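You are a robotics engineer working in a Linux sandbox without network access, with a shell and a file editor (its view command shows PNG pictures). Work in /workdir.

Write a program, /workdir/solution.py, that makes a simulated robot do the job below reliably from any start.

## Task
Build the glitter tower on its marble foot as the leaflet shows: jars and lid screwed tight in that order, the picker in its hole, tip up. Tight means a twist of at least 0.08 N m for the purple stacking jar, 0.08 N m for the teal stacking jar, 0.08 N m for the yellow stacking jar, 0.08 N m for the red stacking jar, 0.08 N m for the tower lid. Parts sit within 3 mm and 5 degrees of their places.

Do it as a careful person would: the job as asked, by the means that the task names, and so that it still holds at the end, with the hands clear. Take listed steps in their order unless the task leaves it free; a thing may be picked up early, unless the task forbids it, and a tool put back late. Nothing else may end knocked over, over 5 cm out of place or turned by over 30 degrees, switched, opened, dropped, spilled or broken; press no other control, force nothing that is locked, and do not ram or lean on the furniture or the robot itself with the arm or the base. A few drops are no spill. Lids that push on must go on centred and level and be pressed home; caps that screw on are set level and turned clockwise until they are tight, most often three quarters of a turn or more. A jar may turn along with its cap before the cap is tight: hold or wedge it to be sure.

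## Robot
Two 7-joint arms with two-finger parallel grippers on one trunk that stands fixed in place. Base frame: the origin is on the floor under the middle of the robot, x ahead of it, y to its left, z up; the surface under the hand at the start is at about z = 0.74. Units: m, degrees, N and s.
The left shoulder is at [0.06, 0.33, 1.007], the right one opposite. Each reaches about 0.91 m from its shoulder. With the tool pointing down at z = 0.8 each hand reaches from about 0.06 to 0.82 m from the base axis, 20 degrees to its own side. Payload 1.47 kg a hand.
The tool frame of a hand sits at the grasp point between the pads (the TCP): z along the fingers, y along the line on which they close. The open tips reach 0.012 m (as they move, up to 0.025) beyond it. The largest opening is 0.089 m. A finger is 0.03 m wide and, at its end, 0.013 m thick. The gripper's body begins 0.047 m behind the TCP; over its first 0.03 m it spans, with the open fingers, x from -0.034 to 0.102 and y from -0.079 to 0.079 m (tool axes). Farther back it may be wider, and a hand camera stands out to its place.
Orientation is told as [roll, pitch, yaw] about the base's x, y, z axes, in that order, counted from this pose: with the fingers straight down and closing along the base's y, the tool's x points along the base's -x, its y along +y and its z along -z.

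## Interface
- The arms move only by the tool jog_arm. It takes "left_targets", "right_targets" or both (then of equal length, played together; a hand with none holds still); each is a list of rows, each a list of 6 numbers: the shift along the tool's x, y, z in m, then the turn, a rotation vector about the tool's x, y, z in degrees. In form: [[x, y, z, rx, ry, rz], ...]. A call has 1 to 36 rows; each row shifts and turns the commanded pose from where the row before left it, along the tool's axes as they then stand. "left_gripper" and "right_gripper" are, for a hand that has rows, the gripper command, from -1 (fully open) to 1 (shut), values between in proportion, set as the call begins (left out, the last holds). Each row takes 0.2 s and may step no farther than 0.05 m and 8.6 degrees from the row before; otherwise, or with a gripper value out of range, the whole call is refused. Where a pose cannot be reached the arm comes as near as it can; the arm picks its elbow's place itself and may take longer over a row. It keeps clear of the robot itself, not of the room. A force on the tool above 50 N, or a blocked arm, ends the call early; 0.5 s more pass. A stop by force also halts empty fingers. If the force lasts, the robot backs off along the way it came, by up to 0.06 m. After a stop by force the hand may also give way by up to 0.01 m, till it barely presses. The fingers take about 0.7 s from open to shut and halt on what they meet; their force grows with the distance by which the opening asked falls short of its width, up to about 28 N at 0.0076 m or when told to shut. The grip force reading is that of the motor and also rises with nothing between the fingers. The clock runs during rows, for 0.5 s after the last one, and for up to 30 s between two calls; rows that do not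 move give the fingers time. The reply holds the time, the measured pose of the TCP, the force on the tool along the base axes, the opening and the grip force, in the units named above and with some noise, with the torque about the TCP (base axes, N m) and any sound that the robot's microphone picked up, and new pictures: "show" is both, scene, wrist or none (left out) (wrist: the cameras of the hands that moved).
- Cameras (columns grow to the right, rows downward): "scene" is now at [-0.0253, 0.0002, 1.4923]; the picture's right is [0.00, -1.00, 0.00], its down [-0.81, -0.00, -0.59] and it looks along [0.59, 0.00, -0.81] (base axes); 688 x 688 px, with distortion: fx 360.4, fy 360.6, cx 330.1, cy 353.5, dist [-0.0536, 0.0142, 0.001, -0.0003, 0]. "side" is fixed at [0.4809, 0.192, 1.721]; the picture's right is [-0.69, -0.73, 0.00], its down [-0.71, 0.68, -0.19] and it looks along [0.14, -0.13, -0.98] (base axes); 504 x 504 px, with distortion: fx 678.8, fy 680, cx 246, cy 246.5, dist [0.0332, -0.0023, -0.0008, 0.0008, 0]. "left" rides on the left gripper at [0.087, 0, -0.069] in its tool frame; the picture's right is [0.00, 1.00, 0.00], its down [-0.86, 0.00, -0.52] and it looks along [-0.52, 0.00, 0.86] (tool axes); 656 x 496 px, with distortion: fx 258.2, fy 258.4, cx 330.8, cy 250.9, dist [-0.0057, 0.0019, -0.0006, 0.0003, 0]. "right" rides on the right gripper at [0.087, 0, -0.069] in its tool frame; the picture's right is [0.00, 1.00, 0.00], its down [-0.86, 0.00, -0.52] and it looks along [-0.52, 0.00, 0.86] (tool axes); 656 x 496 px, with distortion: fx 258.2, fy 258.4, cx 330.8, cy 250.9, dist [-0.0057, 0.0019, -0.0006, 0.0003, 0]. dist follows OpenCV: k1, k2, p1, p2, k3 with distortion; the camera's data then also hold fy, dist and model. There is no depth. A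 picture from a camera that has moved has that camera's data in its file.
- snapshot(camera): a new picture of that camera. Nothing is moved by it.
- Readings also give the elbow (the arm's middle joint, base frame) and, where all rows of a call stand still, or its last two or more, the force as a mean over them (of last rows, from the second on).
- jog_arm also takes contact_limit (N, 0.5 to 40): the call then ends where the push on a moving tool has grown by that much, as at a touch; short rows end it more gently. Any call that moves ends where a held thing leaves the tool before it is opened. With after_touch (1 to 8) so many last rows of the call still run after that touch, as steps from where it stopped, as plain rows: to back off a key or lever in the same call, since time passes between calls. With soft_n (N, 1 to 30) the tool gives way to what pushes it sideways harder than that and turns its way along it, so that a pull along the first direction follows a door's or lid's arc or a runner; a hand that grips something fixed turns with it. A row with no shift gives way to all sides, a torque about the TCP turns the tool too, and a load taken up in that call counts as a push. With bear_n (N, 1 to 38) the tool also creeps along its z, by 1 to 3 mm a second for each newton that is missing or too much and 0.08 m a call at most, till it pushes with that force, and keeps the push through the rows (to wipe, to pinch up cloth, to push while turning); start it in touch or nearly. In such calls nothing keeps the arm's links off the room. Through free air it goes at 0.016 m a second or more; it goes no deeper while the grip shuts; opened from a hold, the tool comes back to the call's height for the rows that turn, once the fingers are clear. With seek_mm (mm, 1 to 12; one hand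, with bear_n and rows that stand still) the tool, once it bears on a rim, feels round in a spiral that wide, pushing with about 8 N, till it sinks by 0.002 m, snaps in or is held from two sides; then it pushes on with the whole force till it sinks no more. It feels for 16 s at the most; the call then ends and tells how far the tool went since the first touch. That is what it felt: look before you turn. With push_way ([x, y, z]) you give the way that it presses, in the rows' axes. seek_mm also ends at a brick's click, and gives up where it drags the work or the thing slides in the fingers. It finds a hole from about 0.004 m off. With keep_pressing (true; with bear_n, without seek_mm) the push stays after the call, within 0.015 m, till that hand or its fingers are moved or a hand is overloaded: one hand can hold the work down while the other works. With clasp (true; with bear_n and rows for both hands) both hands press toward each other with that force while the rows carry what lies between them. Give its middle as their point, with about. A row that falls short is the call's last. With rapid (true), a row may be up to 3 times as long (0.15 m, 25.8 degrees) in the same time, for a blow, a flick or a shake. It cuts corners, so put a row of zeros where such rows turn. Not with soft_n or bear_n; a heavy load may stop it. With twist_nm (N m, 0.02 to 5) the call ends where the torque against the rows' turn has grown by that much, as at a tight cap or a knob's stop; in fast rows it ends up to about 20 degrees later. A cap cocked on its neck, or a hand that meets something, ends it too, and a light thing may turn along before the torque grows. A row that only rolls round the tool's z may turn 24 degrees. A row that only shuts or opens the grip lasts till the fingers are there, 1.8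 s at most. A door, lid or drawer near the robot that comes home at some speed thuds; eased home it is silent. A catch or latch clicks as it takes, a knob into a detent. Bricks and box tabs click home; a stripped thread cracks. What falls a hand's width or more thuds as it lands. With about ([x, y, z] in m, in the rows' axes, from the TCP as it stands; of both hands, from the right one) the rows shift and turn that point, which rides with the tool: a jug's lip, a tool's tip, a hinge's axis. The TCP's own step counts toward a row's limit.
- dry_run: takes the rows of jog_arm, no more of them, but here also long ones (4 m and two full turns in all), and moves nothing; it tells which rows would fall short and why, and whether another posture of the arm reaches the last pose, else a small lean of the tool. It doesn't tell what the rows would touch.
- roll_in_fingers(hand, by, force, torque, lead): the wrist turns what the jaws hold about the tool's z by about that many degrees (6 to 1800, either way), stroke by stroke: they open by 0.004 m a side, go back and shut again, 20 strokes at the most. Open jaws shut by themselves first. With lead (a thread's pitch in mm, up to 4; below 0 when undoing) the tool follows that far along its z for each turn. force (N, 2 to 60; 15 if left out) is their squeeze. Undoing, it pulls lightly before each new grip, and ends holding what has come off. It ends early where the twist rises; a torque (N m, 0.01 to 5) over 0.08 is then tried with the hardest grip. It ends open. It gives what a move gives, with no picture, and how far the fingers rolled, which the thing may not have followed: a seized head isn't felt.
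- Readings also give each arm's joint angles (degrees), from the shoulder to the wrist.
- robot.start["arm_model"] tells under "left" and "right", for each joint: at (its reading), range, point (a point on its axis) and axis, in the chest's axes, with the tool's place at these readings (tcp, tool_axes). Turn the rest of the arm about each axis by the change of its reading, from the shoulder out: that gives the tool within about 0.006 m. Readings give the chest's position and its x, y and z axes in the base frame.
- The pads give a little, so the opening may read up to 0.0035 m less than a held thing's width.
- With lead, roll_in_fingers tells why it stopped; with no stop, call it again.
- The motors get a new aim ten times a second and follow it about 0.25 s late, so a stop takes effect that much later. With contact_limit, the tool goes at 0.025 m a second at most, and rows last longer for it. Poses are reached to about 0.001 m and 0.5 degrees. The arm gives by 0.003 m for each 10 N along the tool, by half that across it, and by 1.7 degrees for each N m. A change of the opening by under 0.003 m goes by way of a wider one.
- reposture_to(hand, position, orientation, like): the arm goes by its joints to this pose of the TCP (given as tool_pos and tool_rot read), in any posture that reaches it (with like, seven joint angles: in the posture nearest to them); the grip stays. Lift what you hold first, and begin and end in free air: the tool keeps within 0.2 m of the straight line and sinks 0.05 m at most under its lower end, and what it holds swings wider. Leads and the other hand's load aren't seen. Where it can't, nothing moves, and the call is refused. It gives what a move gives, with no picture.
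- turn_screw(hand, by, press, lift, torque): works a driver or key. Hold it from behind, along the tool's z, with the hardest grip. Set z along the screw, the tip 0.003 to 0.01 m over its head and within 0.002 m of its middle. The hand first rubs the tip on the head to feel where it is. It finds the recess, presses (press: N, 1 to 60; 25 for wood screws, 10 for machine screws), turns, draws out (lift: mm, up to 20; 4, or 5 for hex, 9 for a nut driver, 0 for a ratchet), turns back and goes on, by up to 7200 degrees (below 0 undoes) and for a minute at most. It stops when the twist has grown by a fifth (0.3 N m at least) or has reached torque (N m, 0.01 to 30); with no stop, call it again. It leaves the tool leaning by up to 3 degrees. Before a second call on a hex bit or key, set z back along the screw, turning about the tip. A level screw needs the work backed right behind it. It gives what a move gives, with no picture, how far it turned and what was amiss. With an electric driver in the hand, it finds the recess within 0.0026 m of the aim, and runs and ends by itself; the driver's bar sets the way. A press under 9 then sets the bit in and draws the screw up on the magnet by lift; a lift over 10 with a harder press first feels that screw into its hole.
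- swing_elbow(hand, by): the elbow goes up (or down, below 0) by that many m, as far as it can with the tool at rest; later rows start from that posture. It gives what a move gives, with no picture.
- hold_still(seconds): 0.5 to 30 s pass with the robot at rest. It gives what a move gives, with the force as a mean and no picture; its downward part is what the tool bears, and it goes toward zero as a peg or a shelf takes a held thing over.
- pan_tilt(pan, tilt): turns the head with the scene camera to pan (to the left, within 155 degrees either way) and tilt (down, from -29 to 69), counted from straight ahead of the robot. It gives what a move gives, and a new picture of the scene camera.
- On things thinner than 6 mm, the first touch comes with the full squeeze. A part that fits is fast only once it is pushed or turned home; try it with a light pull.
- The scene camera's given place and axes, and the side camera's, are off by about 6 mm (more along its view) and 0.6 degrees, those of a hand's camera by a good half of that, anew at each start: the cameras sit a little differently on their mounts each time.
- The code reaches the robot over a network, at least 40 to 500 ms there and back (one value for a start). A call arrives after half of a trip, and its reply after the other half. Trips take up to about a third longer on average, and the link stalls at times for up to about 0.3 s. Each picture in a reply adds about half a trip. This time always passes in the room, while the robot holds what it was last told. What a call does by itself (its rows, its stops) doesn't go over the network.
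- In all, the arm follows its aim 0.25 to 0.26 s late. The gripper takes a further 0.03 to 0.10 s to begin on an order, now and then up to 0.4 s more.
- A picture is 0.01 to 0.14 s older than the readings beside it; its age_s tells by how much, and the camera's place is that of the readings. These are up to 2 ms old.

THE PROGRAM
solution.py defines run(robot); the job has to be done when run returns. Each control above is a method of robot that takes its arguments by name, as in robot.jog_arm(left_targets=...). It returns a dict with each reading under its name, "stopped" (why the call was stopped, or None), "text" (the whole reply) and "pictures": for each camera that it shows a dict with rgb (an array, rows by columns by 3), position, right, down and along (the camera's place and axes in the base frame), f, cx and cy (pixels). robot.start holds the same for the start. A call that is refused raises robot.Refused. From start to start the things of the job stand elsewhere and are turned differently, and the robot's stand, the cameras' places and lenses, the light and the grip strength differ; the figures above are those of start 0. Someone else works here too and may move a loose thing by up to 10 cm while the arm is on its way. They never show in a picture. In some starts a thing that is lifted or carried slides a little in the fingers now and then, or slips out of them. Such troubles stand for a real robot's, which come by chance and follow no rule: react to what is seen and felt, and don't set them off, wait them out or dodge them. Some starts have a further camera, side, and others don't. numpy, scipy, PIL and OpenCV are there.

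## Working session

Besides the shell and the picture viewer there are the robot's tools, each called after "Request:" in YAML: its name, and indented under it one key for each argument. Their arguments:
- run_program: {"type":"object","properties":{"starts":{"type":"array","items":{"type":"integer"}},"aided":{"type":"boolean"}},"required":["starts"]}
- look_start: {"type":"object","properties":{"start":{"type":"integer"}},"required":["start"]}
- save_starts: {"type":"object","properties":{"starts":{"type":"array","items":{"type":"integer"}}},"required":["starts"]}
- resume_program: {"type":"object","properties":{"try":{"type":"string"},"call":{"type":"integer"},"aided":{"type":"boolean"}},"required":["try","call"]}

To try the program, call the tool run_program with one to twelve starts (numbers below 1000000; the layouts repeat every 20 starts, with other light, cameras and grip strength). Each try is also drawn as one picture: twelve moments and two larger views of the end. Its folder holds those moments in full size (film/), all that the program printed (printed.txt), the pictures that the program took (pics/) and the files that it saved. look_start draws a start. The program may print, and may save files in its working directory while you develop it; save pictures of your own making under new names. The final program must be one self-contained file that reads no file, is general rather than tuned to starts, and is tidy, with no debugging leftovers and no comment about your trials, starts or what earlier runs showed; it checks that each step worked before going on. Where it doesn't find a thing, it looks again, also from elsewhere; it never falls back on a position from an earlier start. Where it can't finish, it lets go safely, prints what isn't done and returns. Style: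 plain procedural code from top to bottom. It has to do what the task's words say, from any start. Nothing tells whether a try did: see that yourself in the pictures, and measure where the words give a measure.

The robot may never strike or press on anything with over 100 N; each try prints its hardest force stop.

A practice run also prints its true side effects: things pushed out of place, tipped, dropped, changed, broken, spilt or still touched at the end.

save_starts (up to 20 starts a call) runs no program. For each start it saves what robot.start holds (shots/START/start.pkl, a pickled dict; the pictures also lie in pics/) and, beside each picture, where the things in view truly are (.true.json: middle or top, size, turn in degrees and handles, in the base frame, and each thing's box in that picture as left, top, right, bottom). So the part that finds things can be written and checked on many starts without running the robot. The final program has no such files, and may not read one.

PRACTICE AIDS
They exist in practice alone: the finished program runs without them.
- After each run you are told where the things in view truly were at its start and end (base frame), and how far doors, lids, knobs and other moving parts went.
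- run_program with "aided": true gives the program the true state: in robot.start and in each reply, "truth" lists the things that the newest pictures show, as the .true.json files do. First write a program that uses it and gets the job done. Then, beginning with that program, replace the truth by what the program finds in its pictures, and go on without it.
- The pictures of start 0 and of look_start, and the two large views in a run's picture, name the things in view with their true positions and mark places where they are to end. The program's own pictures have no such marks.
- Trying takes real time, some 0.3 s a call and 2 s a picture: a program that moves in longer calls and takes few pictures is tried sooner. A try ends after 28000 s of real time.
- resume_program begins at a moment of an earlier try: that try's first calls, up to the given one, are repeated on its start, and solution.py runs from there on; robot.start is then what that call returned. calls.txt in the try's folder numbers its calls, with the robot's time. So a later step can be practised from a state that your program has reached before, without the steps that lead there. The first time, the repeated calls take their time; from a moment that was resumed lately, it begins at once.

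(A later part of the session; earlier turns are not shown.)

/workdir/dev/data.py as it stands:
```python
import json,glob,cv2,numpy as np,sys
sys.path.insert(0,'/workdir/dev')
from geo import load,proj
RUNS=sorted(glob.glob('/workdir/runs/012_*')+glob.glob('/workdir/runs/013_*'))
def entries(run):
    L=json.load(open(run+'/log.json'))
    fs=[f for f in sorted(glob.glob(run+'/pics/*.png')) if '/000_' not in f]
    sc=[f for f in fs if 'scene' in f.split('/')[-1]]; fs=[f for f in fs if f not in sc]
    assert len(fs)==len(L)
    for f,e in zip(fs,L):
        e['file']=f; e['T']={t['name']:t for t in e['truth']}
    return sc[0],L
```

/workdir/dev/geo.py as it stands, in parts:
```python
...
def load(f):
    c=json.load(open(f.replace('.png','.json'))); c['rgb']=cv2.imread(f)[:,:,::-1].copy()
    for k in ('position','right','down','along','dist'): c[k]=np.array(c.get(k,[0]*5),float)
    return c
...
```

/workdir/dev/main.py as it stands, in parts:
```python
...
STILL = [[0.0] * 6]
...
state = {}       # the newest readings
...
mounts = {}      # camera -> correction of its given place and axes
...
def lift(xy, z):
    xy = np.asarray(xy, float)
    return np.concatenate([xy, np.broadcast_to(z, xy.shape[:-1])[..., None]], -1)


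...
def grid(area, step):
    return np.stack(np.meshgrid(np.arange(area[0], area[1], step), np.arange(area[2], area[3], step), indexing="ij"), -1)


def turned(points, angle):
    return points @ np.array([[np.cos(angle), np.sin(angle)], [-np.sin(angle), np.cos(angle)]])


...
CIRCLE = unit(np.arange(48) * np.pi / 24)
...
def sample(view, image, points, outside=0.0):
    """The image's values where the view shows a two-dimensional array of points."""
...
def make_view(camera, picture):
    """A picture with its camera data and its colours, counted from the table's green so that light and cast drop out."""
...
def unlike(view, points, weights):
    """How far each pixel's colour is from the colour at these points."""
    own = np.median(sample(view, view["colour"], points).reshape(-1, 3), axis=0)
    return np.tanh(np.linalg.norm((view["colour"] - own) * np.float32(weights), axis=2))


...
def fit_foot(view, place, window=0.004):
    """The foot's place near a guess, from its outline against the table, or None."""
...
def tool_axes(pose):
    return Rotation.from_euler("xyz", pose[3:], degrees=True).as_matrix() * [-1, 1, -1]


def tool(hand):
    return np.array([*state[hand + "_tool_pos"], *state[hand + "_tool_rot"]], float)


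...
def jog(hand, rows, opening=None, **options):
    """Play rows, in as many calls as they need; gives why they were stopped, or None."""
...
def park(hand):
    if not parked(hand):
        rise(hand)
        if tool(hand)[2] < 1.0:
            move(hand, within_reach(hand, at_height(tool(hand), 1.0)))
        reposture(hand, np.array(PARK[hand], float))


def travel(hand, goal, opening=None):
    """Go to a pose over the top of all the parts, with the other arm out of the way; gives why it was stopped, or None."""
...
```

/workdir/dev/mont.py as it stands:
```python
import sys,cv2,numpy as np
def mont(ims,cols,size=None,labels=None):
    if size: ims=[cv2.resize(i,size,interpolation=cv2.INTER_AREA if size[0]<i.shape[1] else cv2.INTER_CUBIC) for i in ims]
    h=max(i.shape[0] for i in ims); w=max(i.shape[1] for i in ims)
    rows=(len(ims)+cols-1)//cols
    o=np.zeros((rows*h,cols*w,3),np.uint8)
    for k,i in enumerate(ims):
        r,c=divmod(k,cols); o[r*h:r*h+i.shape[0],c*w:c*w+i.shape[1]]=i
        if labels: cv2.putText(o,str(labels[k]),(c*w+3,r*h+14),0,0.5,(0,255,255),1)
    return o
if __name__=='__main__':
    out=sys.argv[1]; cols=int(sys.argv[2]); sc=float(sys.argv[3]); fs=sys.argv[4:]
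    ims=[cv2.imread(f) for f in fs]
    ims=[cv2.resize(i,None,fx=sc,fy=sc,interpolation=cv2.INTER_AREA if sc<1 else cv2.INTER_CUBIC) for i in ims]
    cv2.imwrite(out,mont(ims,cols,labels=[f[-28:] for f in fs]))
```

View /workdir/runs/015_start4/film.png

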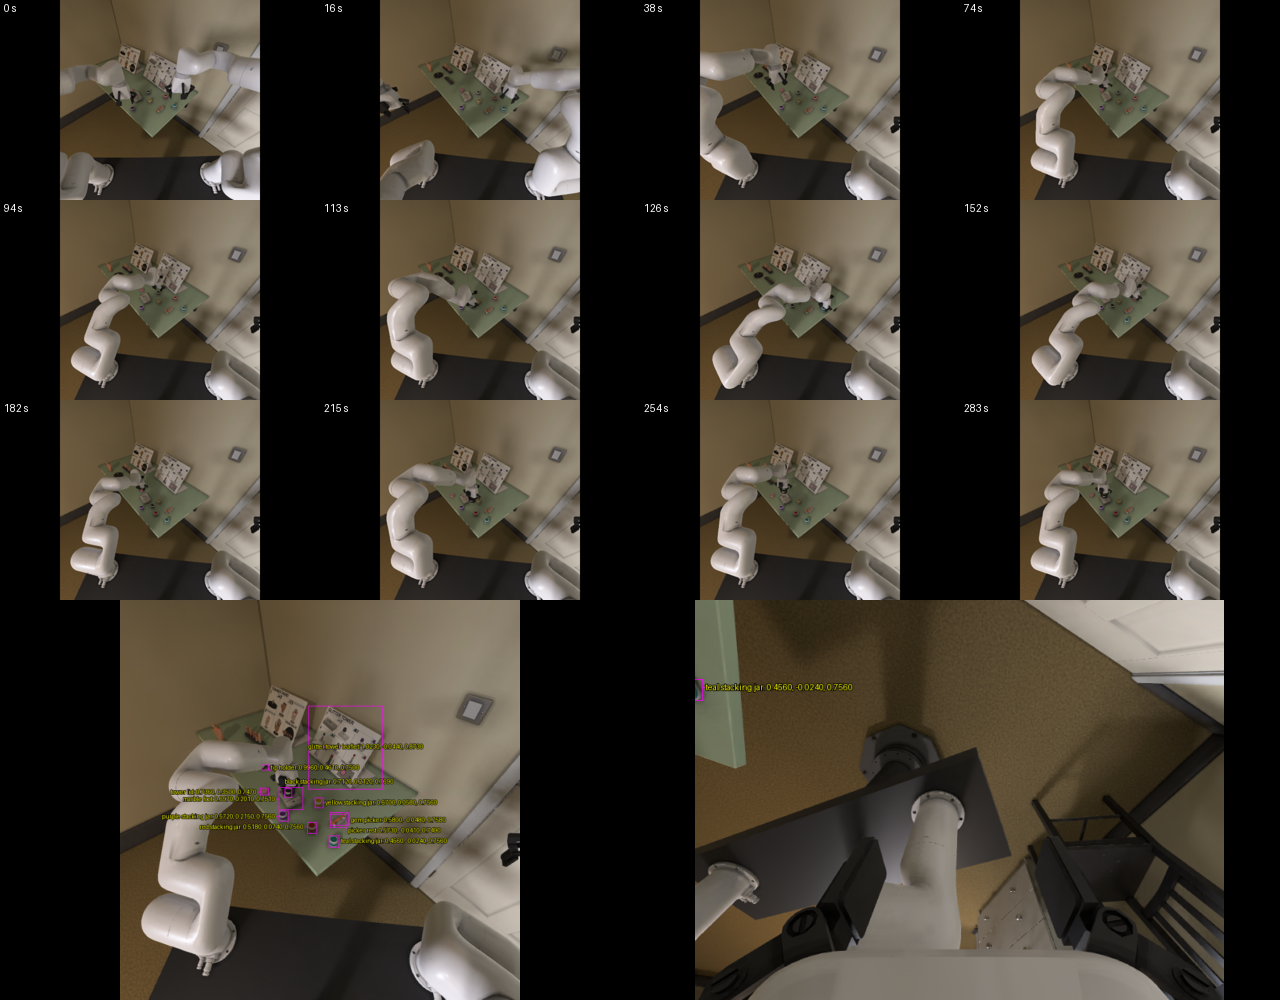

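```bash
cd /workdir; cut -c1-230 runs/015_start4/trace.txt | grep -v "park" | awk '/> add_level black/{f=1} f' | head -90
```

```text
 194.6 #99 > add_level black
 194.6 #99   = grasp_pose left black (0) -> ([0.6000 0.1150 0.7750 0.0000 0.0000 153],0.0253)
 194.6 #99   > take left black [0.6000 0.1150 0.7750 0.0000 0.0000 153]
 194.6 #100     jog_ l n10 [0.6002,0.114,0.8502] r[-0.2,-0.1,153.0] F[0.3,0.0,0.1] T[0.02,0.01,0.0] w0.0578 g0.1 q[13,29,10,98,-6,54,-1] {'left_gripper': -0.3}
 197.7 #101     jog_ l n2 [0.5998,0.1149,0.8198] r[0.2,0.1,153.5] F[0.2,-0.4,0.4] T[0.01,0.0,0.0] w0.0578 g0.0 q[13,31,10,100,-6,49,-1] 
 199.0 #102     snap  {'camera': 'left'}
 199.0 #102        TRUE tower lid [0.736, 0.35, 0.747] 0 -98.0
 199.0 #102     = observe black[0.6013 0.1159 0.0000] teal[0.4536 -0.0249 0.0000] yellow[0.6704 0.0575 0.0000]
 199.0 #103     jog_ l n1 [0.6017,0.117,0.81] r[0.2,0.1,153.5] F[0.5,1.1,-0.2] T[0.0,0.02,-0.02] w0.0578 g0.0 q[13,32,10,100,-6,48,-1] 
 201.7 #104     jog_ l n1 [0.6015,0.1158,0.8101] r[-0.2,-0.2,153.0] F[-0.1,-0.3,-0.2] T[-0.03,0.0,-0.01] w0.0578 g0.1 q[14,32,10,100,-7,49,-1] 
 202.6 #105     snap  {'camera': 'left'}
 202.6 #105     = fit_round {..} black [0.6013 0.1159 0.7750 0.0000 0.0000 153] 0.7400 -> ([0.6015 0.1160 0.0000],0.0004)
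 202.6 #106     jog_ l n9 [0.6012,0.1147,0.777] r[-0.2,-0.2,153.0] F[-0.1,-0.6,0.8] T[-0.01,-0.01,-0.01] w0.0578 g0.0 q[14,36,9,100,-8,45,0] {'contact_limit': 6}
 205.7 #107     jog_ l n1 [0.601,0.1161,0.7742] r[0.3,0.1,153.5] F[0.3,0.5,0.4] T[-0.01,-0.04,0.01] w0.0578 g0.0 q[14,36,9,101,-7,44,0] 
 206.6 #108     jog_ l n1 [0.6008,0.1163,0.7753] r[0.3,0.1,153.5] F[-0.7,-0.4,-0.5] T[-0.02,-0.02,-0.02] w0.0578 g0.2 q[14,36,9,101,-7,44,0] 
 207.6 #109     jog_ l n1 [0.602,0.1159,0.7751] r[-0.2,-0.2,153.1] F[-0.4,0.0,-0.1] T[-0.02,-0.01,-0.05] w0.0578 g0.0 q[14,36,9,100,-8,44,0] 
 208.5 #110     jog_ l n1 [0.601,0.1159,0.7741] r[-0.4,0.2,153.6] F[0.0,-0.1,0.6] T[0.03,-0.04,0.01] w0.0578 g0.1 q[14,36,9,101,-8,44,0] 
 210.2 #111     jog_ l n1 [0.601,0.1156,0.7751] r[0.3,0.1,153.0] F[-0.2,-0.2,0.5] T[-0.02,0.03,0.0] w0.0578 g0.0 q[13,36,9,101,-7,44,-1] 
 211.2 #112     jog_ l n3 [0.6012,0.1155,0.7752] r[0.3,0.1,153.1] F[0.5,-0.4,0.4] T[0.01,0.01,-0.01] w0.0396 g24.5 q[14,36,9,100,-7,44,-1] {'left_gripper': 1.0}
 212.9 #113     snap  {'camera': 'left'}
 212.9 #113        TRUE black stacking jar [0.601, 0.115, 0.756] 0 -144.0
 212.9 #113     = fit_round {..} black [0.6013 0.1159 0.7750 0.0000 0.0000 153] 0.7400 0.5500 -> ([0.6014 0.1159 0.0000],0.0005)
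 212.9 #113   < take [-0.0001 -0.0007 0.0352]
 212.9 #113   > set_on black [-0.0001 -0.0007 0.0352]
 212.9 #114     jog_ l n3 [0.6014,0.1151,0.8505] r[0.3,0.1,153.0] F[0.1,0.3,0.2] T[-0.01,0.02,-0.02] w0.0396 g24.6 q[13,29,10,98,-6,53,-2] 
 214.9 #115     jog_ l n6 [0.7195,0.213,0.8488] r[-0.3,-0.1,170.0] F[0.3,0.5,0.0] T[0.0,-0.01,0.02] w0.0396 g24.8 q[8,47,4,68,-4,66,2] 
 217.0 #116     snap  {'camera': 'left'}
 217.0 #116        TRUE black stacking jar [0.719, 0.213, 0.83] 1 -127.0
 217.0 #116     = fit_foot {..} [0.7031 0.2010 4] -> [0.7008 0.2011 4]
 217.0 #116     = find_axis {..} -> [0.7177 0.2119]
 217.0 #117     jog_ l n4 [0.7183,0.2103,0.8025] r[0.2,0.1,170.0] F[0.0,0.5,1.2] T[-0.03,0.0,0.0] w0.0396 g25.0 q[8,50,4,70,-4,60,2] 
 219.1 #118     jog_ l n1 [0.7179,0.212,0.7994] r[0.2,0.0,169.4] F[0.0,-0.1,-0.3] T[-0.01,0.0,-0.02] w0.0396 g25.2 q[7,50,4,71,-4,59,1] 
 220.1 #119     jog_ l n1 [0.7175,0.2107,0.8004] r[-0.3,-0.2,170.0] F[0.1,0.2,0.2] T[-0.03,-0.02,0.03] w0.0396 g24.9 q[8,50,4,70,-4,60,2] 
 221.0 #120     jog_ l n1 [0.7176,0.2111,0.8007] r[0.2,0.0,169.9] F[0.2,-0.4,-1.2] T[0.0,-0.02,-0.02] w0.0396 g25.3 q[7,50,4,71,-4,59,2] 
 222.0 #121     jog_ l n1 [0.7175,0.2112,0.8006] r[0.2,0.0,169.9] F[0.3,-0.5,0.1] T[-0.02,0.0,-0.03] w0.0396 g24.3 q[7,50,4,71,-4,59,2] 
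 223.0 #122     jog_ l n13 [0.7188,0.2115,0.7881] r[0.1,0.1,170.0] F[2.1,0.5,3.9] T[0.02,-0.03,0.01] w0.0396 g24.5 q[7,51,4,71,-4,58,2] {'contact_limit': 6}
 226.3 #123     jog_ l n3 [0.7174,0.211,0.8461] r[0.2,-0.1,169.9] F[-0.4,0.0,-0.5] T[-0.01,0.02,0.01] w0.0396 g25.4 q[7,47,4,68,-3,65,2] 
 227.7 #124     jog_ l n1 [0.7179,0.2113,0.8501] r[-0.4,0.3,169.9] F[0.8,-0.4,-0.5] T[0.0,-0.01,-0.03] w0.0396 g24.6 q[8,46,4,69,-4,65,2] 
 228.8 #125     snap  {'camera': 'left'}
 228.8 #125        TRUE marble foot [0.701, 0.201, 0.751] 0 -147.0
 228.8 #125        TRUE black stacking jar [0.718, 0.212, 0.831] 1 -127.0
 228.8 #125     = fit_foot {..} [0.7008 0.2011 4] -> [0.6996 0.2008 4]
 228.8 #125     = find_axis {..} -> [0.7164 0.2118]
 228.8 #126     jog_ l n5 [0.7159,0.2107,0.8007] r[0.0,0.2,169.9] F[0.6,0.3,0.3] T[0.02,-0.03,0.02] w0.0396 g24.7 q[8,49,4,72,-4,59,2] 
 231.1 #127     jog_ l n1 [0.7169,0.2112,0.8006] r[0.2,-0.2,169.9] F[-0.7,0.5,0.7] T[0.0,0.0,-0.05] w0.0396 g24.6 q[8,50,4,71,-4,60,2] 
 232.0 #128     jog_ l n1 [0.7168,0.2112,0.8004] r[0.2,-0.2,169.4] F[0.2,-0.5,-0.8] T[-0.03,-0.01,0.01] w0.0396 g25.0 q[7,50,4,71,-4,60,1] 
 232.9 #129     jog_ l n1 [0.7154,0.2115,0.7995] r[-0.4,0.1,170.0] F[-0.4,0.4,-0.3] T[-0.03,-0.03,0.0] w0.0396 g25.1 q[8,50,4,72,-4,59,2] 
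 233.9 #130     jog_ l n1 [0.717,0.2116,0.801] r[0.1,0.3,169.9] F[0.1,-0.1,-0.2] T[-0.02,0.02,-0.03] w0.0396 g24.2 q[8,50,4,72,-4,59,2] 
 234.9 #131     jog_ l n1 [0.716,0.2102,0.8] r[0.2,-0.2,169.9] F[0.1,-0.3,-0.8] T[0.03,0.02,-0.02] w0.0396 g25.1 q[8,50,4,71,-4,60,2] 
 235.8 #132     jog_ l n1 [0.716,0.2113,0.7998] r[-0.2,-0.4,169.9] F[-0.3,0.0,-1.0] T[0.02,-0.01,0.0] w0.0396 g25.3 q[8,50,4,71,-4,60,2] 
 237.0 #133     jog_ l n13 [0.717,0.2115,0.7883] r[-0.3,-0.1,170.0] F[0.7,-1.1,3.4] T[-0.07,-0.04,-0.01] w0.0396 g24.9 q[8,51,4,71,-4,58,2] {'contact_limit': 6}
 240.3 #134     jog_ l n3 [0.7167,0.2115,0.8475] r[-0.3,-0.1,169.9] F[0.5,0.1,0.2] T[-0.03,-0.03,0.04] w0.0396 g24.9 q[8,47,4,69,-4,65,2] 
 241.7 #135     jog_ l n1 [0.7157,0.211,0.8503] r[0.2,0.0,169.9] F[0.0,-0.2,0.0] T[0.01,0.01,-0.01] w0.0396 g24.5 q[8,46,4,69,-3,65,2] 
 242.7 #136     jog_ l n1 [0.7166,0.2108,0.8466] r[0.2,0.0,169.9] F[0.3,0.3,-0.4] T[0.0,0.0,0.01] w0.0396 g25.1 q[8,47,4,69,-3,65,2] 
 243.6 #137     snap  {'camera': 'left'}
 243.6 #137        TRUE marble foot [0.7, 0.201, 0.751] 0 -147.0
 243.6 #137        TRUE black stacking jar [0.717, 0.211, 0.828] 0 -127.0
 243.6 #137     = fit_foot {..} [0.6996 0.2008 4] -> [0.6978 0.2015 4]
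 243.6 #137     = find_axis {..} -> [0.7145 0.2125]
 243.6 #138     jog_ l n4 [0.715,0.2115,0.802] r[-0.3,0.0,169.4] F[-0.2,0.1,-0.3] T[-0.01,0.02,0.03] w0.0396 g24.5 q[8,49,4,72,-4,59,2] 
 245.8 #139     jog_ l n1 [0.7148,0.2119,0.7999] r[-0.3,-0.1,169.9] F[0.0,-0.4,-0.1] T[-0.01,-0.03,0.01] w0.0396 g24.2 q[8,49,4,72,-4,59,2] 
 246.8 #140     jog_ l n13 [0.7155,0.2124,0.7883] r[-0.2,0.1,169.9] F[0.5,0.8,4.1] T[-0.06,0.01,-0.03] w0.0396 g25.0 q[8,50,4,72,-4,57,2] {'contact_limit': 6}
 250.1 #141     jog_ l n3 [0.7145,0.2139,0.8469] r[0.1,0.0,169.9] F[-0.1,0.3,-0.4] T[0.0,0.0,0.01] w0.0396 g25.0 q[7,46,4,70,-3,64,2] 
 251.6 #142     jog_ l n1 [0.715,0.2114,0.8508] r[0.1,0.1,169.9] F[0.6,0.7,-0.2] T[0.0,-0.01,0.0] w0.0396 g25.4 q[8,46,4,70,-3,65,2] 
 252.6 #143     jog_ l n1 [0.7138,0.2113,0.8469] r[-0.4,-0.1,169.9] F[0.7,0.5,-0.8] T[-0.01,0.0,-0.01] w0.0396 g24.9 q[8,46,4,70,-4,64,2] 
 253.5 #144     snap  {'camera': 'left'}
 253.5 #144        TRUE marble foot [0.698, 0.201, 0.751] 0 -146.0
 253.5 #144        TRUE black stacking jar [0.714, 0.211, 0.828] 1 -127.0
 253.5 #144     = fit_foot {..} [0.6978 0.2015 4] -> [0.6973 0.1999 4]
 253.5 #144     = find_axis {..} -> [0.7139 0.2111]
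 253.5 #145     jog_ l n4 [0.7142,0.21,0.8001] r[0.1,0.0,169.9] F[-0.4,0.7,0.2] T[-0.02,0.01,0.0] w0.0396 g24.3 q[8,49,4,72,-3,59,2] 
 255.6 #146     jog_ l n1 [0.7142,0.21,0.8005] r[0.1,0.0,169.9] F[-0.3,-0.2,0.1] T[-0.02,-0.04,0.0] w0.0396 g24.5 q[8,49,4,72,-3,59,2] 
 256.5 #147     jog_ l n1 [0.714,0.2111,0.8005] r[0.1,0.0,169.9] F[-0.3,-0.5,0.0] T[-0.01,0.03,-0.02] w0.0396 g24.9 q[8,49,4,72,-3,59,2] 
 257.5 #148     jog_ l n1 [0.7131,0.2108,0.8004] r[0.1,0.0,169.9] F[0.2,-0.5,-0.1] T[0.01,-0.01,0.03] w0.0396 g24.9 q[8,49,4,73,-3,58,2] 
 258.4 #149     jog_ l n1 [0.7143,0.2101,0.8002] r[-0.2,0.0,169.6] F[0.3,0.4,-0.8] T[-0.03,0.01,0.0] w0.0396 g24.4 q[8,49,4,72,-4,59,2] 
 259.4 #150     jog_ l n1 [0.7142,0.2101,0.8004] r[-0.2,0.0,169.6] F[0.0,-0.3,-0.3] T[0.03,-0.02,-0.02] w0.0396 g25.0 q[8,49,4,72,-4,59,2] 
 260.4 #151     jog_ l n13 [0.7141,0.2114,0.7939] r[-0.3,0.0,169.6] F[1.0,1.7,-0.8] T[0.08,0.01,-0.02] w0.0396 g25.0 q[8,50,4,72,-4,58,2] {'contact_limit': 6} !! stopped in row 9 (left hand): the force on the tool changed by as mu
 263.0 #152     jog_ l n2 [0.7139,0.2106,0.8503] r[-0.1,-0.1,169.6] F[0.4,0.0,-0.7] T[-0.01,0.01,0.01] w0.0396 g24.7 q[8,46,4,70,-3,65,2] 
 264.1 #153     jog_ l n1 [0.7142,0.2108,0.8505] r[-0.2,0.0,170.1] F[0.7,0.2,0.2] T[0.0,0.01,0.0] w0.0396 g24.6 q[8,46,4,70,-3,65,2] 
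 265.3 #154     jog_ l n1 [0.7133,0.2097,0.8473] r[0.3,0.1,170.1] F[-0.4,-0.2,-0.8] T[0.03,-0.01,0.01] w0.0396 g24.9 q[8,46,4,70,-3,64,2] 
 266.2 #155     snap  {'camera': 'left'}
 266.2 #155        TRUE black stacking jar [0.713, 0.21, 0.828] 0 -127.0
 266.2 #155     = fit_foot {..} [0.6973 0.1999 4] -> [0.6963 0.2021 4]
 266.2 #155     = find_axis {..} -> [0.7130 0.2131]
 266.2 #156     jog_ l n4 [0.7127,0.2122,0.8016] r[-0.1,0.0,169.6] F[0.0,-0.7,0.5] T[0.03,0.0,-0.02] w0.0396 g24.7 q[8,49,4,73,-4,59,2] 
 268.3 #157     jog_ l n1 [0.7138,0.2125,0.8005] r[-0.1,-0.1,169.6] F[0.5,0.5,-0.4] T[0.02,0.01,0.01] w0.0396 g24.5 q[8,49,4,72,-4,59,2] 
 269.2 #158     jog_ l n1 [0.7124,0.2128,0.7997] r[0.3,0.0,170.1] F[-0.2,0.1,-0.3] T[-0.01,0.01,0.04] w0.0396 g24.5 q[7,49,4,73,-3,58,2] 
 270.2 #159     jog_ l n1 [0.7127,0.2124,0.8001] r[-0.2,-0.1,169.5] F[0.0,0.3,-1.0] T[-0.01,0.0,0.01] w0.0396 g24.6 q[8,49,4,73,-4,58,2] 
 271.1 #160     jog_ l n13 [0.7136,0.2121,0.7883] r[-0.1,0.1,169.6] F[1.6,0.6,2.8] T[-0.05,-0.02,-0.01] w0.0396 g25.2 q[8,50,4,73,-4,57,2] {'contact_limit': 6}
 274.5 #161     jog_ l n3 [0.7124,0.2121,0.8482] r[-0.1,-0.1,169.6] F[-0.3,0.5,-0.9] T[-0.01,-0.01,0.01] w0.0396 g24.2 q[8,46,4,71,-3,64,2] 
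```

```bash
cd /workdir; cat > dev/x1.py <<'E'

def run(r):
    global robot
    robot = r; state.update(r.start)
    f=open('steps.txt','w')
    park('right'); park('left')
    travel('left',[0.62,0.15,0.9,0,0,160],0.04)
    def show(tag,cmd):
        p=tool('left'); d=(p[:3]-p0[:3])@tool_axes(p0)*1000
        rv=Rotation.from_matrix(tool_axes(p0).T@tool_axes(p)).as_rotvec(degrees=True)
        f.write('%s cmd %s err %s rot %s q %s\n'%(tag,np.round(cmd,2).tolist(),np.round(d-cmd[:3],1).tolist(),np.round(rv-cmd[3:],2).tolist(),state['left_joint angles']))
    p0=tool('left'); cmd=np.zeros(6)
    for ax,st in ((0,.3),(1,.3),(2,.5),(5,.15)):
        for sgn in (1,-1):
            for i in range(9):
                row=np.zeros(6); row[ax]=sgn*st; cmd+=row
                row[:3]/=1000
                jog('left',[row.tolist()]); show('a%d'%ax,cmd)
    for i in range(4):
        jog('left',STILL); show('still',cmd)
    for rep in range(3):
      for sgn in (1,-1):
        row=np.zeros(6); row[2]=sgn*2.; cmd+=5*row; row[:3]/=1000
        jog('left',[row.tolist()]*5); show('z10',cmd)
    f.close()
E
cat dev/main.py dev/x1.py > solution.py
```

```text
(no output)
```

Request:
run_program:
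  starts: [4]
  aided: true

```text
start 4: the program ran to its end; ended at 96 s after 87 calls; force stops 0; side effects: none; picture: runs/016_start4/film.png
truly, at the start (base frame, m): marble foot middle [0.734, 0.197, 0.751], turned -152.0 degrees; black stacking jar middle [0.789, 0.077, 0.756], turned -141.0 degrees; gem picker middle [0.58, -0.048, 0.758], turned -135.0 degrees; purple stacking jar middle [0.572, 0.215, 0.756], turned 116.0 degrees; teal stacking jar middle [0.597, -0.173, 0.756], turned 71.0 degrees; yellow stacking jar middle [0.67, 0.058, 0.756], turned 129.0 degrees; red stacking jar middle [0.724, -0.099, 0.756], turned 73.0 degrees; tower lid middle [0.832, 0.264, 0.747], turned -105.0 degrees; picker rest middle [0.573, -0.041, 0.749], turned -135.0 degrees
truly, at the end (base frame, m): marble foot middle [0.734, 0.197, 0.751], turned -152.0 degrees; black stacking jar middle [0.789, 0.077, 0.756], turned -141.0 degrees; gem picker middle [0.58, -0.048, 0.758], turned -135.0 degrees; purple stacking jar middle [0.572, 0.215, 0.756], turned 116.0 degrees; teal stacking jar middle [0.597, -0.173, 0.756], turned 71.0 degrees; yellow stacking jar middle [0.67, 0.058, 0.756], turned 129.0 degrees; red stacking jar middle [0.724, -0.099, 0.756], turned 73.0 degrees; tower lid middle [0.832, 0.264, 0.747], turned -105.0 degrees; picker rest middle [0.573, -0.041, 0.749], turned -135.0 degrees; tiger nail tip middle [0.946, 0.411, 0.771], turned -135.0 degrees; glitter tower leaflet middle [1.023, -0.044, 0.873], turned -141.0 degrees
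```

```bash
cd /workdir; cat runs/016_start4/steps.txt | sed 's/, /,/g; s/,0.0,0.0,0.0\]/]/'
```

```text
a0 cmd [0.3,0.0,0.0] err [-0.3,0.3,-0.7] rot [0.0,0.1,0.0] q [16.7,25.8,1.3,93.7,-0.7,60.3,-1.7]
a0 cmd [0.6,0.0,0.0] err [0.4,-0.2,-0.5] rot [0.0,0.0,0.0] q [16.7,26.0,1.3,93.4,-0.7,60.4,-1.8]
a0 cmd [0.9,0.0,0.0] err [0.1,-0.2,-0.6] rot [0.0,0.1,0.0] q [16.7,26.0,1.3,93.4,-0.7,60.4,-1.8]
a0 cmd [1.2,0.0,0.0] err [-0.2,-0.2,-0.6] rot [0.0,0.1,0.0] q [16.7,26.0,1.3,93.4,-0.7,60.4,-1.8]
a0 cmd [1.5,0.0,0.0] err [0.5,-0.3,-0.5] rot [0.0,0.1,0.0] q [16.7,26.2,1.3,93.2,-0.7,60.4,-1.8]
a0 cmd [1.8,0.0,0.0] err [-0.0,-0.3,-0.2] rot [0.0,0.1,0.0] q [16.7,26.2,1.3,93.2,-0.7,60.4,-1.8]
a0 cmd [2.1,0.0,0.0] err [0.5,-0.5,-0.2] rot [0.0,0.1,0.0] q [16.7,26.4,1.3,92.9,-0.7,60.5,-1.8]
a0 cmd [2.4,0.0,0.0] err [0.1,-0.4,-0.2] rot [0.0,0.1,0.0] q [16.7,26.3,1.3,92.9,-0.7,60.5,-1.8]
a0 cmd [2.7,0.0,0.0] err [-0.2,-0.4,-0.2] rot [0.0,0.1,0.0] q [16.7,26.3,1.3,92.9,-0.7,60.5,-1.8]
a0 cmd [2.4,0.0,0.0] err [0.1,-0.4,-0.2] rot [0.0,0.1,0.0] q [16.7,26.3,1.3,92.9,-0.7,60.5,-1.8]
a0 cmd [2.1,0.0,0.0] err [0.4,-0.4,-0.2] rot [0.0,0.1,0.0] q [16.7,26.3,1.3,92.9,-0.7,60.5,-1.8]
a0 cmd [1.8,0.0,0.0] err [-0.2,-0.3,-0.4] rot [0.0,0.1,0.0] q [16.7,26.1,1.3,93.3,-0.7,60.4,-1.7]
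a0 cmd [1.5,0.0,0.0] err [0.2,-0.3,-0.4] rot [0.0,0.1,0.0] q [16.7,26.2,1.3,93.2,-0.7,60.4,-1.8]
a0 cmd [1.2,0.0,0.0] err [0.5,-0.3,-0.4] rot [0.0,0.1,0.0] q [16.7,26.2,1.3,93.2,-0.7,60.4,-1.7]
a0 cmd [0.9,0.0,0.0] err [0.8,-0.3,-0.4] rot [0.0,0.1,0.0] q [16.7,26.2,1.3,93.2,-0.7,60.4,-1.7]
a0 cmd [0.6,0.0,0.0] err [0.5,0.1,-0.4] rot [0.0,0.1,0.0] q [16.7,26.0,1.3,93.4,-0.7,60.3,-1.7]
a0 cmd [0.3,0.0,0.0] err [0.8,0.0,-0.2] rot [0.0,0.0,0.0] q [16.7,26.0,1.3,93.4,-0.7,60.3,-1.7]
a0 cmd [-0.0,0.0,0.0] err [1.1,0.0,-0.3] rot [0.0,0.1,0.0] q [16.7,26.0,1.3,93.4,-0.7,60.3,-1.7]
a1 cmd [-0.0,0.3,0.0] err [0.0,0.0,-0.2] rot [0.0,0.1,0.0] q [16.7,25.8,1.3,93.7,-0.7,60.2,-1.7]
a1 cmd [-0.0,0.6,0.0] err [-0.0,-0.4,-0.2] rot [0.0,0.1,0.0] q [16.7,25.9,1.3,93.7,-0.7,60.2,-1.7]
a1 cmd [-0.0,0.9,0.0] err [-0.0,-0.7,-0.2] rot [0.0,0.1,0.0] q [16.7,25.9,1.3,93.7,-0.7,60.2,-1.7]
a1 cmd [-0.0,1.2,0.0] err [0.4,0.2,-0.1] rot [0.0,0.1,0.0] q [16.8,25.9,1.3,93.6,-0.7,60.2,-1.6]
a1 cmd [-0.0,1.5,0.0] err [0.4,-0.1,-0.1] rot [0.0,0.1,0.0] q [16.8,25.9,1.3,93.6,-0.7,60.2,-1.6]
a1 cmd [-0.0,1.8,0.0] err [0.4,-0.4,-0.1] rot [0.0,0.1,0.0] q [16.8,25.9,1.3,93.6,-0.7,60.2,-1.6]
a1 cmd [-0.0,2.1,0.0] err [0.6,0.2,-0.1] rot [0.0,0.1,0.0] q [16.9,26.0,1.4,93.5,-0.7,60.2,-1.5]
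a1 cmd [-0.0,2.4,0.0] err [0.7,-0.2,0.0] rot [0.0,0.1,0.0] q [16.9,26.0,1.3,93.5,-0.7,60.2,-1.5]
a1 cmd [-0.0,2.7,0.0] err [-0.1,-0.1,-0.0] rot [0.0,0.1,0.0] q [16.9,25.8,1.4,93.8,-0.7,60.1,-1.5]
a1 cmd [-0.0,2.4,0.0] err [-0.2,0.1,-0.0] rot [0.0,0.1,0.0] q [16.9,25.8,1.4,93.8,-0.7,60.1,-1.5]
a1 cmd [-0.0,2.1,0.0] err [-0.2,0.4,-0.0] rot [0.0,0.1,0.0] q [16.9,25.8,1.4,93.8,-0.7,60.1,-1.5]
a1 cmd [-0.0,1.8,0.0] err [0.3,-0.7,-0.4] rot [0.0,0.0,0.0] q [16.8,25.9,1.3,93.6,-0.7,60.2,-1.6]
a1 cmd [-0.0,1.5,0.0] err [0.3,-0.3,-0.4] rot [0.0,0.1,0.0] q [16.8,25.9,1.3,93.6,-0.7,60.2,-1.6]
a1 cmd [-0.0,1.2,0.0] err [0.3,0.1,-0.4] rot [0.0,0.1,0.0] q [16.8,25.9,1.3,93.6,-0.7,60.2,-1.6]
a1 cmd [-0.0,0.9,0.0] err [0.1,-0.6,-0.2] rot [0.0,0.1,0.0] q [16.7,25.8,1.3,93.7,-0.7,60.2,-1.7]
a1 cmd [-0.0,0.6,0.0] err [0.1,-0.2,-0.2] rot [0.0,0.1,0.0] q [16.7,25.8,1.3,93.7,-0.7,60.2,-1.7]
a1 cmd [-0.0,0.3,0.0] err [0.1,0.1,-0.2] rot [0.0,0.1,0.0] q [16.7,25.8,1.3,93.7,-0.7,60.2,-1.7]
a1 cmd [-0.0,-0.0,0.0] err [0.1,0.4,-0.2] rot [0.0,0.1,0.0] q [16.7,25.8,1.3,93.7,-0.7,60.2,-1.7]
a2 cmd [-0.0,-0.0,0.5] err [0.1,0.4,-0.7] rot [0.0,0.1,0.0] q [16.7,25.8,1.3,93.7,-0.7,60.2,-1.7]
a2 cmd [-0.0,-0.0,1.0] err [-0.0,0.2,-0.2] rot [0.0,0.1,0.0] q [16.7,25.9,1.3,93.8,-0.7,60.0,-1.7]
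a2 cmd [-0.0,-0.0,1.5] err [-0.1,0.3,-0.7] rot [0.0,0.1,0.0] q [16.7,25.9,1.3,93.8,-0.7,60.0,-1.7]
a2 cmd [-0.0,-0.0,2.0] err [0.5,-1.2,-0.1] rot [0.0,0.0,0.0] q [16.6,26.1,1.3,93.7,-0.7,60.0,-1.8]
a2 cmd [-0.0,-0.0,2.5] err [0.6,-1.1,-0.7] rot [0.0,0.1,0.0] q [16.6,26.1,1.3,93.7,-0.7,60.0,-1.8]
a2 cmd [-0.0,-0.0,3.0] err [0.7,-0.8,0.0] rot [0.0,0.1,0.0] q [16.6,26.2,1.3,93.8,-0.7,59.8,-1.8]
a2 cmd [-0.0,-0.0,3.5] err [-0.4,-0.6,0.4] rot [0.0,0.1,0.0] q [16.6,26.0,1.3,94.1,-0.7,59.6,-1.8]
a2 cmd [-0.0,-0.0,4.0] err [0.3,-0.7,-0.6] rot [0.0,0.1,0.0] q [16.6,26.1,1.3,93.9,-0.7,59.7,-1.8]
a2 cmd [-0.0,-0.0,4.5] err [0.0,-0.8,0.2] rot [0.0,0.1,0.0] q [16.6,26.2,1.3,94.0,-0.7,59.6,-1.8]
a2 cmd [-0.0,-0.0,4.0] err [0.0,-0.8,0.5] rot [0.0,0.1,0.0] q [16.6,26.2,1.3,94.0,-0.7,59.6,-1.8]
a2 cmd [-0.0,-0.0,3.5] err [0.2,-0.6,-0.5] rot [0.0,0.1,0.0] q [16.6,26.1,1.3,93.9,-0.7,59.7,-1.8]
a2 cmd [-0.0,-0.0,3.0] err [0.2,-0.6,0.1] rot [0.0,0.1,0.0] q [16.6,26.1,1.3,93.9,-0.7,59.7,-1.8]
a2 cmd [-0.0,-0.0,2.5] err [0.2,-0.7,-0.4] rot [0.0,0.1,0.0] q [16.6,26.0,1.3,93.9,-0.7,59.9,-1.8]
a2 cmd [-0.0,-0.0,2.0] err [0.2,-0.5,-0.6] rot [0.0,0.1,0.0] q [16.6,26.0,1.3,93.8,-0.7,60.0,-1.8]
a2 cmd [-0.0,-0.0,1.5] err [0.2,-0.5,-0.1] rot [0.0,0.1,0.0] q [16.6,26.0,1.3,93.8,-0.7,60.0,-1.8]
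a2 cmd [-0.0,-0.0,1.0] err [0.1,-0.6,-0.8] rot [0.0,0.1,0.0] q [16.6,25.9,1.3,93.7,-0.7,60.1,-1.8]
a2 cmd [-0.0,-0.0,0.5] err [0.2,-0.6,-0.3] rot [0.0,0.1,0.0] q [16.6,25.9,1.3,93.7,-0.7,60.1,-1.8]
a2 cmd [-0.0,-0.0,0.0] err [0.2,-0.5,-0.9] rot [0.0,0.1,0.0] q [16.6,25.9,1.3,93.6,-0.7,60.3,-1.8]
a5 cmd [-0.0,-0.0,0.0,0.0,0.0,0.15] err [0.2,-0.5,-0.9] rot [0.0,0.1,-0.15] q [16.6,25.9,1.3,93.6,-0.7,60.3,-1.8]
a5 cmd [-0.0,-0.0,0.0,0.0,0.0,0.3] err [0.2,-0.5,-0.9] rot [-0.0,0.1,0.3] q [16.6,25.9,1.4,93.6,-0.7,60.3,-2.3]
a5 cmd [-0.0,-0.0,0.0,0.0,0.0,0.45] err [0.2,-0.5,-0.9] rot [-0.0,0.1,0.05] q [16.6,25.9,1.4,93.6,-0.7,60.3,-2.3]
a5 cmd [-0.0,-0.0,0.0,0.0,0.0,0.6] err [0.2,-0.5,-0.9] rot [-0.0,0.1,-0.1] q [16.6,25.9,1.4,93.6,-0.7,60.3,-2.3]
a5 cmd [-0.0,-0.0,0.0,0.0,0.0,0.75] err [0.2,-0.5,-0.9] rot [-0.0,0.1,-0.25] q [16.6,25.9,1.4,93.6,-0.7,60.3,-2.3]
a5 cmd [-0.0,-0.0,0.0,0.0,0.0,0.9] err [0.2,-0.5,-0.9] rot [-0.0,0.1,0.1] q [16.5,25.9,1.5,93.6,-0.8,60.3,-2.7]
a5 cmd [-0.0,-0.0,0.0,0.0,0.0,1.05] err [0.2,-0.5,-0.9] rot [-0.0,0.1,-0.05] q [16.5,25.9,1.5,93.6,-0.8,60.3,-2.7]
a5 cmd [-0.0,-0.0,0.0,0.0,0.0,1.2] err [0.2,-0.5,-0.9] rot [-0.0,0.1,-0.2] q [16.5,25.9,1.5,93.6,-0.8,60.3,-2.7]
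a5 cmd [-0.0,-0.0,0.0,0.0,0.0,1.35] err [0.2,-0.5,-0.9] rot [-0.01,0.1,0.15] q [16.4,25.9,1.6,93.6,-0.8,60.3,-3.2]
a5 cmd [-0.0,-0.0,0.0,0.0,0.0,1.2] err [0.2,-0.5,-0.9] rot [-0.01,0.1,0.3] q [16.4,25.9,1.6,93.6,-0.8,60.3,-3.2]
a5 cmd [-0.0,-0.0,0.0,0.0,0.0,1.05] err [0.2,-0.4,-0.9] rot [-0.0,0.1,-0.05] q [16.5,25.9,1.5,93.6,-0.8,60.3,-2.7]
a5 cmd [-0.0,-0.0,0.0,0.0,0.0,0.9] err [0.2,-0.4,-0.9] rot [-0.0,0.1,0.1] q [16.5,25.9,1.5,93.6,-0.8,60.3,-2.7]
a5 cmd [-0.0,-0.0,0.0,0.0,0.0,0.75] err [0.2,-0.4,-0.9] rot [-0.0,0.1,0.25] q [16.5,25.9,1.5,93.6,-0.8,60.3,-2.7]
a5 cmd [-0.0,-0.0,0.0,0.0,0.0,0.6] err [0.1,-0.7,0.3] rot [-0.0,-0.0,-0.1] q [16.6,25.9,1.4,93.7,-0.7,60.1,-2.3]
a5 cmd [-0.0,-0.0,0.0,0.0,0.0,0.45] err [0.1,-0.7,0.3] rot [-0.0,-0.0,0.05] q [16.6,25.9,1.4,93.7,-0.7,60.1,-2.3]
a5 cmd [-0.0,-0.0,0.0,0.0,0.0,0.3] err [0.1,-0.7,0.3] rot [-0.0,0.1,0.2] q [16.6,25.9,1.4,93.7,-0.7,60.1,-2.3]
a5 cmd [-0.0,-0.0,0.0,0.0,0.0,0.15] err [0.1,-0.7,0.3] rot [-0.0,0.1,0.35] q [16.6,25.9,1.4,93.7,-0.7,60.1,-2.3]
a5 cmd [-0.0,-0.0,0.0,0.0,0.0,-0.0] err [0.1,-0.7,0.3] rot [0.0,0.0,0.0] q [16.6,25.9,1.3,93.7,-0.7,60.1,-1.8]
still cmd [-0.0,-0.0,0.0,0.0,0.0,-0.0] err [0.1,-0.7,0.3] rot [0.0,0.0,0.0] q [16.6,25.9,1.3,93.7,-0.7,60.1,-1.8]
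still cmd [-0.0,-0.0,0.0,0.0,0.0,-0.0] err [0.1,-0.7,0.3] rot [0.0,0.0,0.0] q [16.6,25.9,1.3,93.7,-0.7,60.1,-1.8]
still cmd [-0.0,-0.0,0.0,0.0,0.0,-0.0] err [0.1,-0.7,0.3] rot [0.0,0.0,0.0] q [16.6,25.9,1.3,93.7,-0.7,60.1,-1.8]
still cmd [-0.0,-0.0,0.0,0.0,0.0,-0.0] err [0.1,-0.7,0.3] rot [0.0,0.0,0.0] q [16.6,25.9,1.3,93.7,-0.7,60.1,-1.8]
z10 cmd [-0.0,-0.0,10.0,0.0,0.0,-0.0] err [0.6,-0.6,0.0] rot [0.0,0.0,0.0] q [16.6,26.6,1.3,94.2,-0.7,58.9,-1.8]
z10 cmd [-0.0,-0.0,0.0,0.0,0.0,-0.0] err [0.1,-0.1,-0.2] rot [0.0,0.1,0.0] q [16.6,25.9,1.4,93.6,-0.7,60.2,-1.7]
z10 cmd [-0.0,-0.0,10.0,0.0,0.0,-0.0] err [0.1,-0.0,0.3] rot [-0.0,-0.0,0.1] q [16.6,26.5,1.4,94.5,-0.8,58.8,-1.7]
z10 cmd [-0.0,-0.0,0.0,0.0,0.0,-0.0] err [0.8,-0.3,-0.5] rot [0.0,0.1,0.0] q [16.6,26.0,1.4,93.5,-0.7,60.3,-1.7]
z10 cmd [-0.0,-0.0,10.0,0.0,0.0,-0.0] err [0.3,0.3,0.1] rot [0.0,0.0,0.0] q [16.6,26.6,1.4,94.4,-0.8,58.9,-1.7]
z10 cmd [-0.0,-0.0,0.0,0.0,0.0,-0.0] err [0.5,0.1,-0.4] rot [0.0,0.1,0.0] q [16.6,25.9,1.5,93.6,-0.8,60.2,-1.7]
```

```bash
cd /workdir; grep -m1 "changed by as much" runs/015_start4/trace.txt | cut -c200-; grep -m2 -A1 "as much" runs/015_start4/calls.txt | cut -c1-400; ls runs/015_start4/pics | tr '\n' ' '; cat dev/geo.py | head -12
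```

```text
e on the tool changed by as much as was asked; the commanded pose now lies on the row's line, as far along as the tool got
000_left.json 000_left.png 000_right.json 000_right.png 000_scene.json 000_scene.png 000_side.json 000_side.png 005_scene.json 005_scene.png 009_right.json 009_right.png 011_right.json 011_right.png 014_right.json 014_right.png 016_right.json 016_right.png 023_left.json 023_left.png 026_left.json 026_left.png 028_left.json 028_left.png 031_left.json 031_left.png 035_left.json 035_left.png 043_left.json 043_left.png 046_left.json 046_left.png 051_left.json 051_left.png 057_left.json 057_left.png 069_left.json 069_left.png 071_left.json 071_left.png 076_left.json 076_left.png 087_left.json 087_left.png 091_left.json 091_left.png 096_left.json 096_left.png 107_left.json 107_left.png 110_left.json 110_left.png 115_left.json 115_left.png 125_left.json 125_left.png 129_left.json 129_left.png 137_left.json 137_left.png 141_left.json 141_left.png 151_left.json 151_left.png 164_left.json 164_left.png 172_left.json 172_left.png 183_left.json 183_left.png 192_left.json 192_left.png import json,cv2,numpy as np
def load(f):
    c=json.load(open(f.replace('.png','.json'))); c['rgb']=cv2.imread(f)[:,:,::-1].copy()
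    for k in ('position','right','down','along','dist'): c[k]=np.array(c.get(k,[0]*5),float)
    return c
def proj(c,P):
    P=np.asarray(P,float); d=P-c['position']
    z=d@c['along']; x=d@c['right']/z; y=d@c['down']/z
    k1,k2,p1,p2,k3=c['dist']; r2=x*x+y*y; g=1+k1*r2+k2*r2*r2+k3*r2**3
    return np.stack([c['f']*(x*g+2*p1*x*y+p2*(r2+2*x*x))+c['cx'],c.get('fy',c['f'])*(y*g+p1*(r2+2*y*y)+2*p2*x*y)+c['cy']],-1)
def plane(c,o,ex,ey,w,h,res):
    u=(np.arange(int(w/res))*res-w/2); v=(np.arange(int(h/res))*res-h/2)
```

```bash
cd /workdir/dev; cat > t13.py <<'E'
from data import *
import main as m
from mont import mont
R='/workdir/runs/015_start4/pics/'
m.mounts['left']=np.r_[np.array([-0.3,-2.8,-0.8])/1000,np.radians([0.09,-0.04,0.23])]
m.make_view('left',load(R+'023_left.png'))
ims=[]
for f,pl in [('151',[0.7008,0.2011,-147]),('164',[0.6996,0.2008,-147]),('172',[0.6978,0.2015,-147])]:
    v=m.make_view('left',load(R+f+'_left.png')); pl=np.array(pl); pl[2]=np.radians(pl[2])
    pl=m.fit_foot(v,pl); print(pl[:2],np.degrees(pl[2]))
    g=m.grid((-.075,.075,-.055,.055),.00025)
    P=m.lift(pl[:2]+m.turned(g,pl[2]),m.FOOT_TOP)
    field = m.unlike(v, m.lift(pl[:2] + m.turned(m.grid((0.008, 0.055, -0.034, 0.035), 0.004), pl[2]), m.FOOT_TOP), (5, 1.5, 0))
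    for src in (cv2.imread(R+f+'_left.png')[:v['green'].shape[0]].astype(np.float32)*1.6, np.dstack([field*255]*3)):
        im=np.clip(m.sample(v,src,P),0,255).astype(np.uint8).transpose(1,0,2).copy()
        px=lambda a,b:(int(round((a+.075)/.00025)),int(round((b+.055)/.00025)))
        for a in np.arange(-.06,.0601,.005):
            for b in (-.04,.04): cv2.circle(im,px(a,b),1,(0,0,255),-1)
        for b in np.arange(-.04,.0401,.005):
            for a in (-.06,.06): cv2.circle(im,px(a,b),1,(0,0,255),-1)
        for c in m.CIRCLE[::2]: cv2.circle(im,px(-.02+.021*c[0],.021*c[1]),1,(0,0,255),-1)
        for c in m.CIRCLE[::6]: cv2.circle(im,px(.042+.005*c[0],.005*c[1]),1,(0,0,255),-1)
        ims.append(im)
ims=ims[0::2]+ims[1::2]
cv2.imwrite('/workdir/v/a.png',mont(ims,3,(600,440),['']*6))
E
python3 t13.py
```

```text
[0.69939458 0.20110823] -147.08890835078736
[0.69984106 0.20101189] -146.67449895878403
[0.69728919 0.19995977] -145.85678770444187
```

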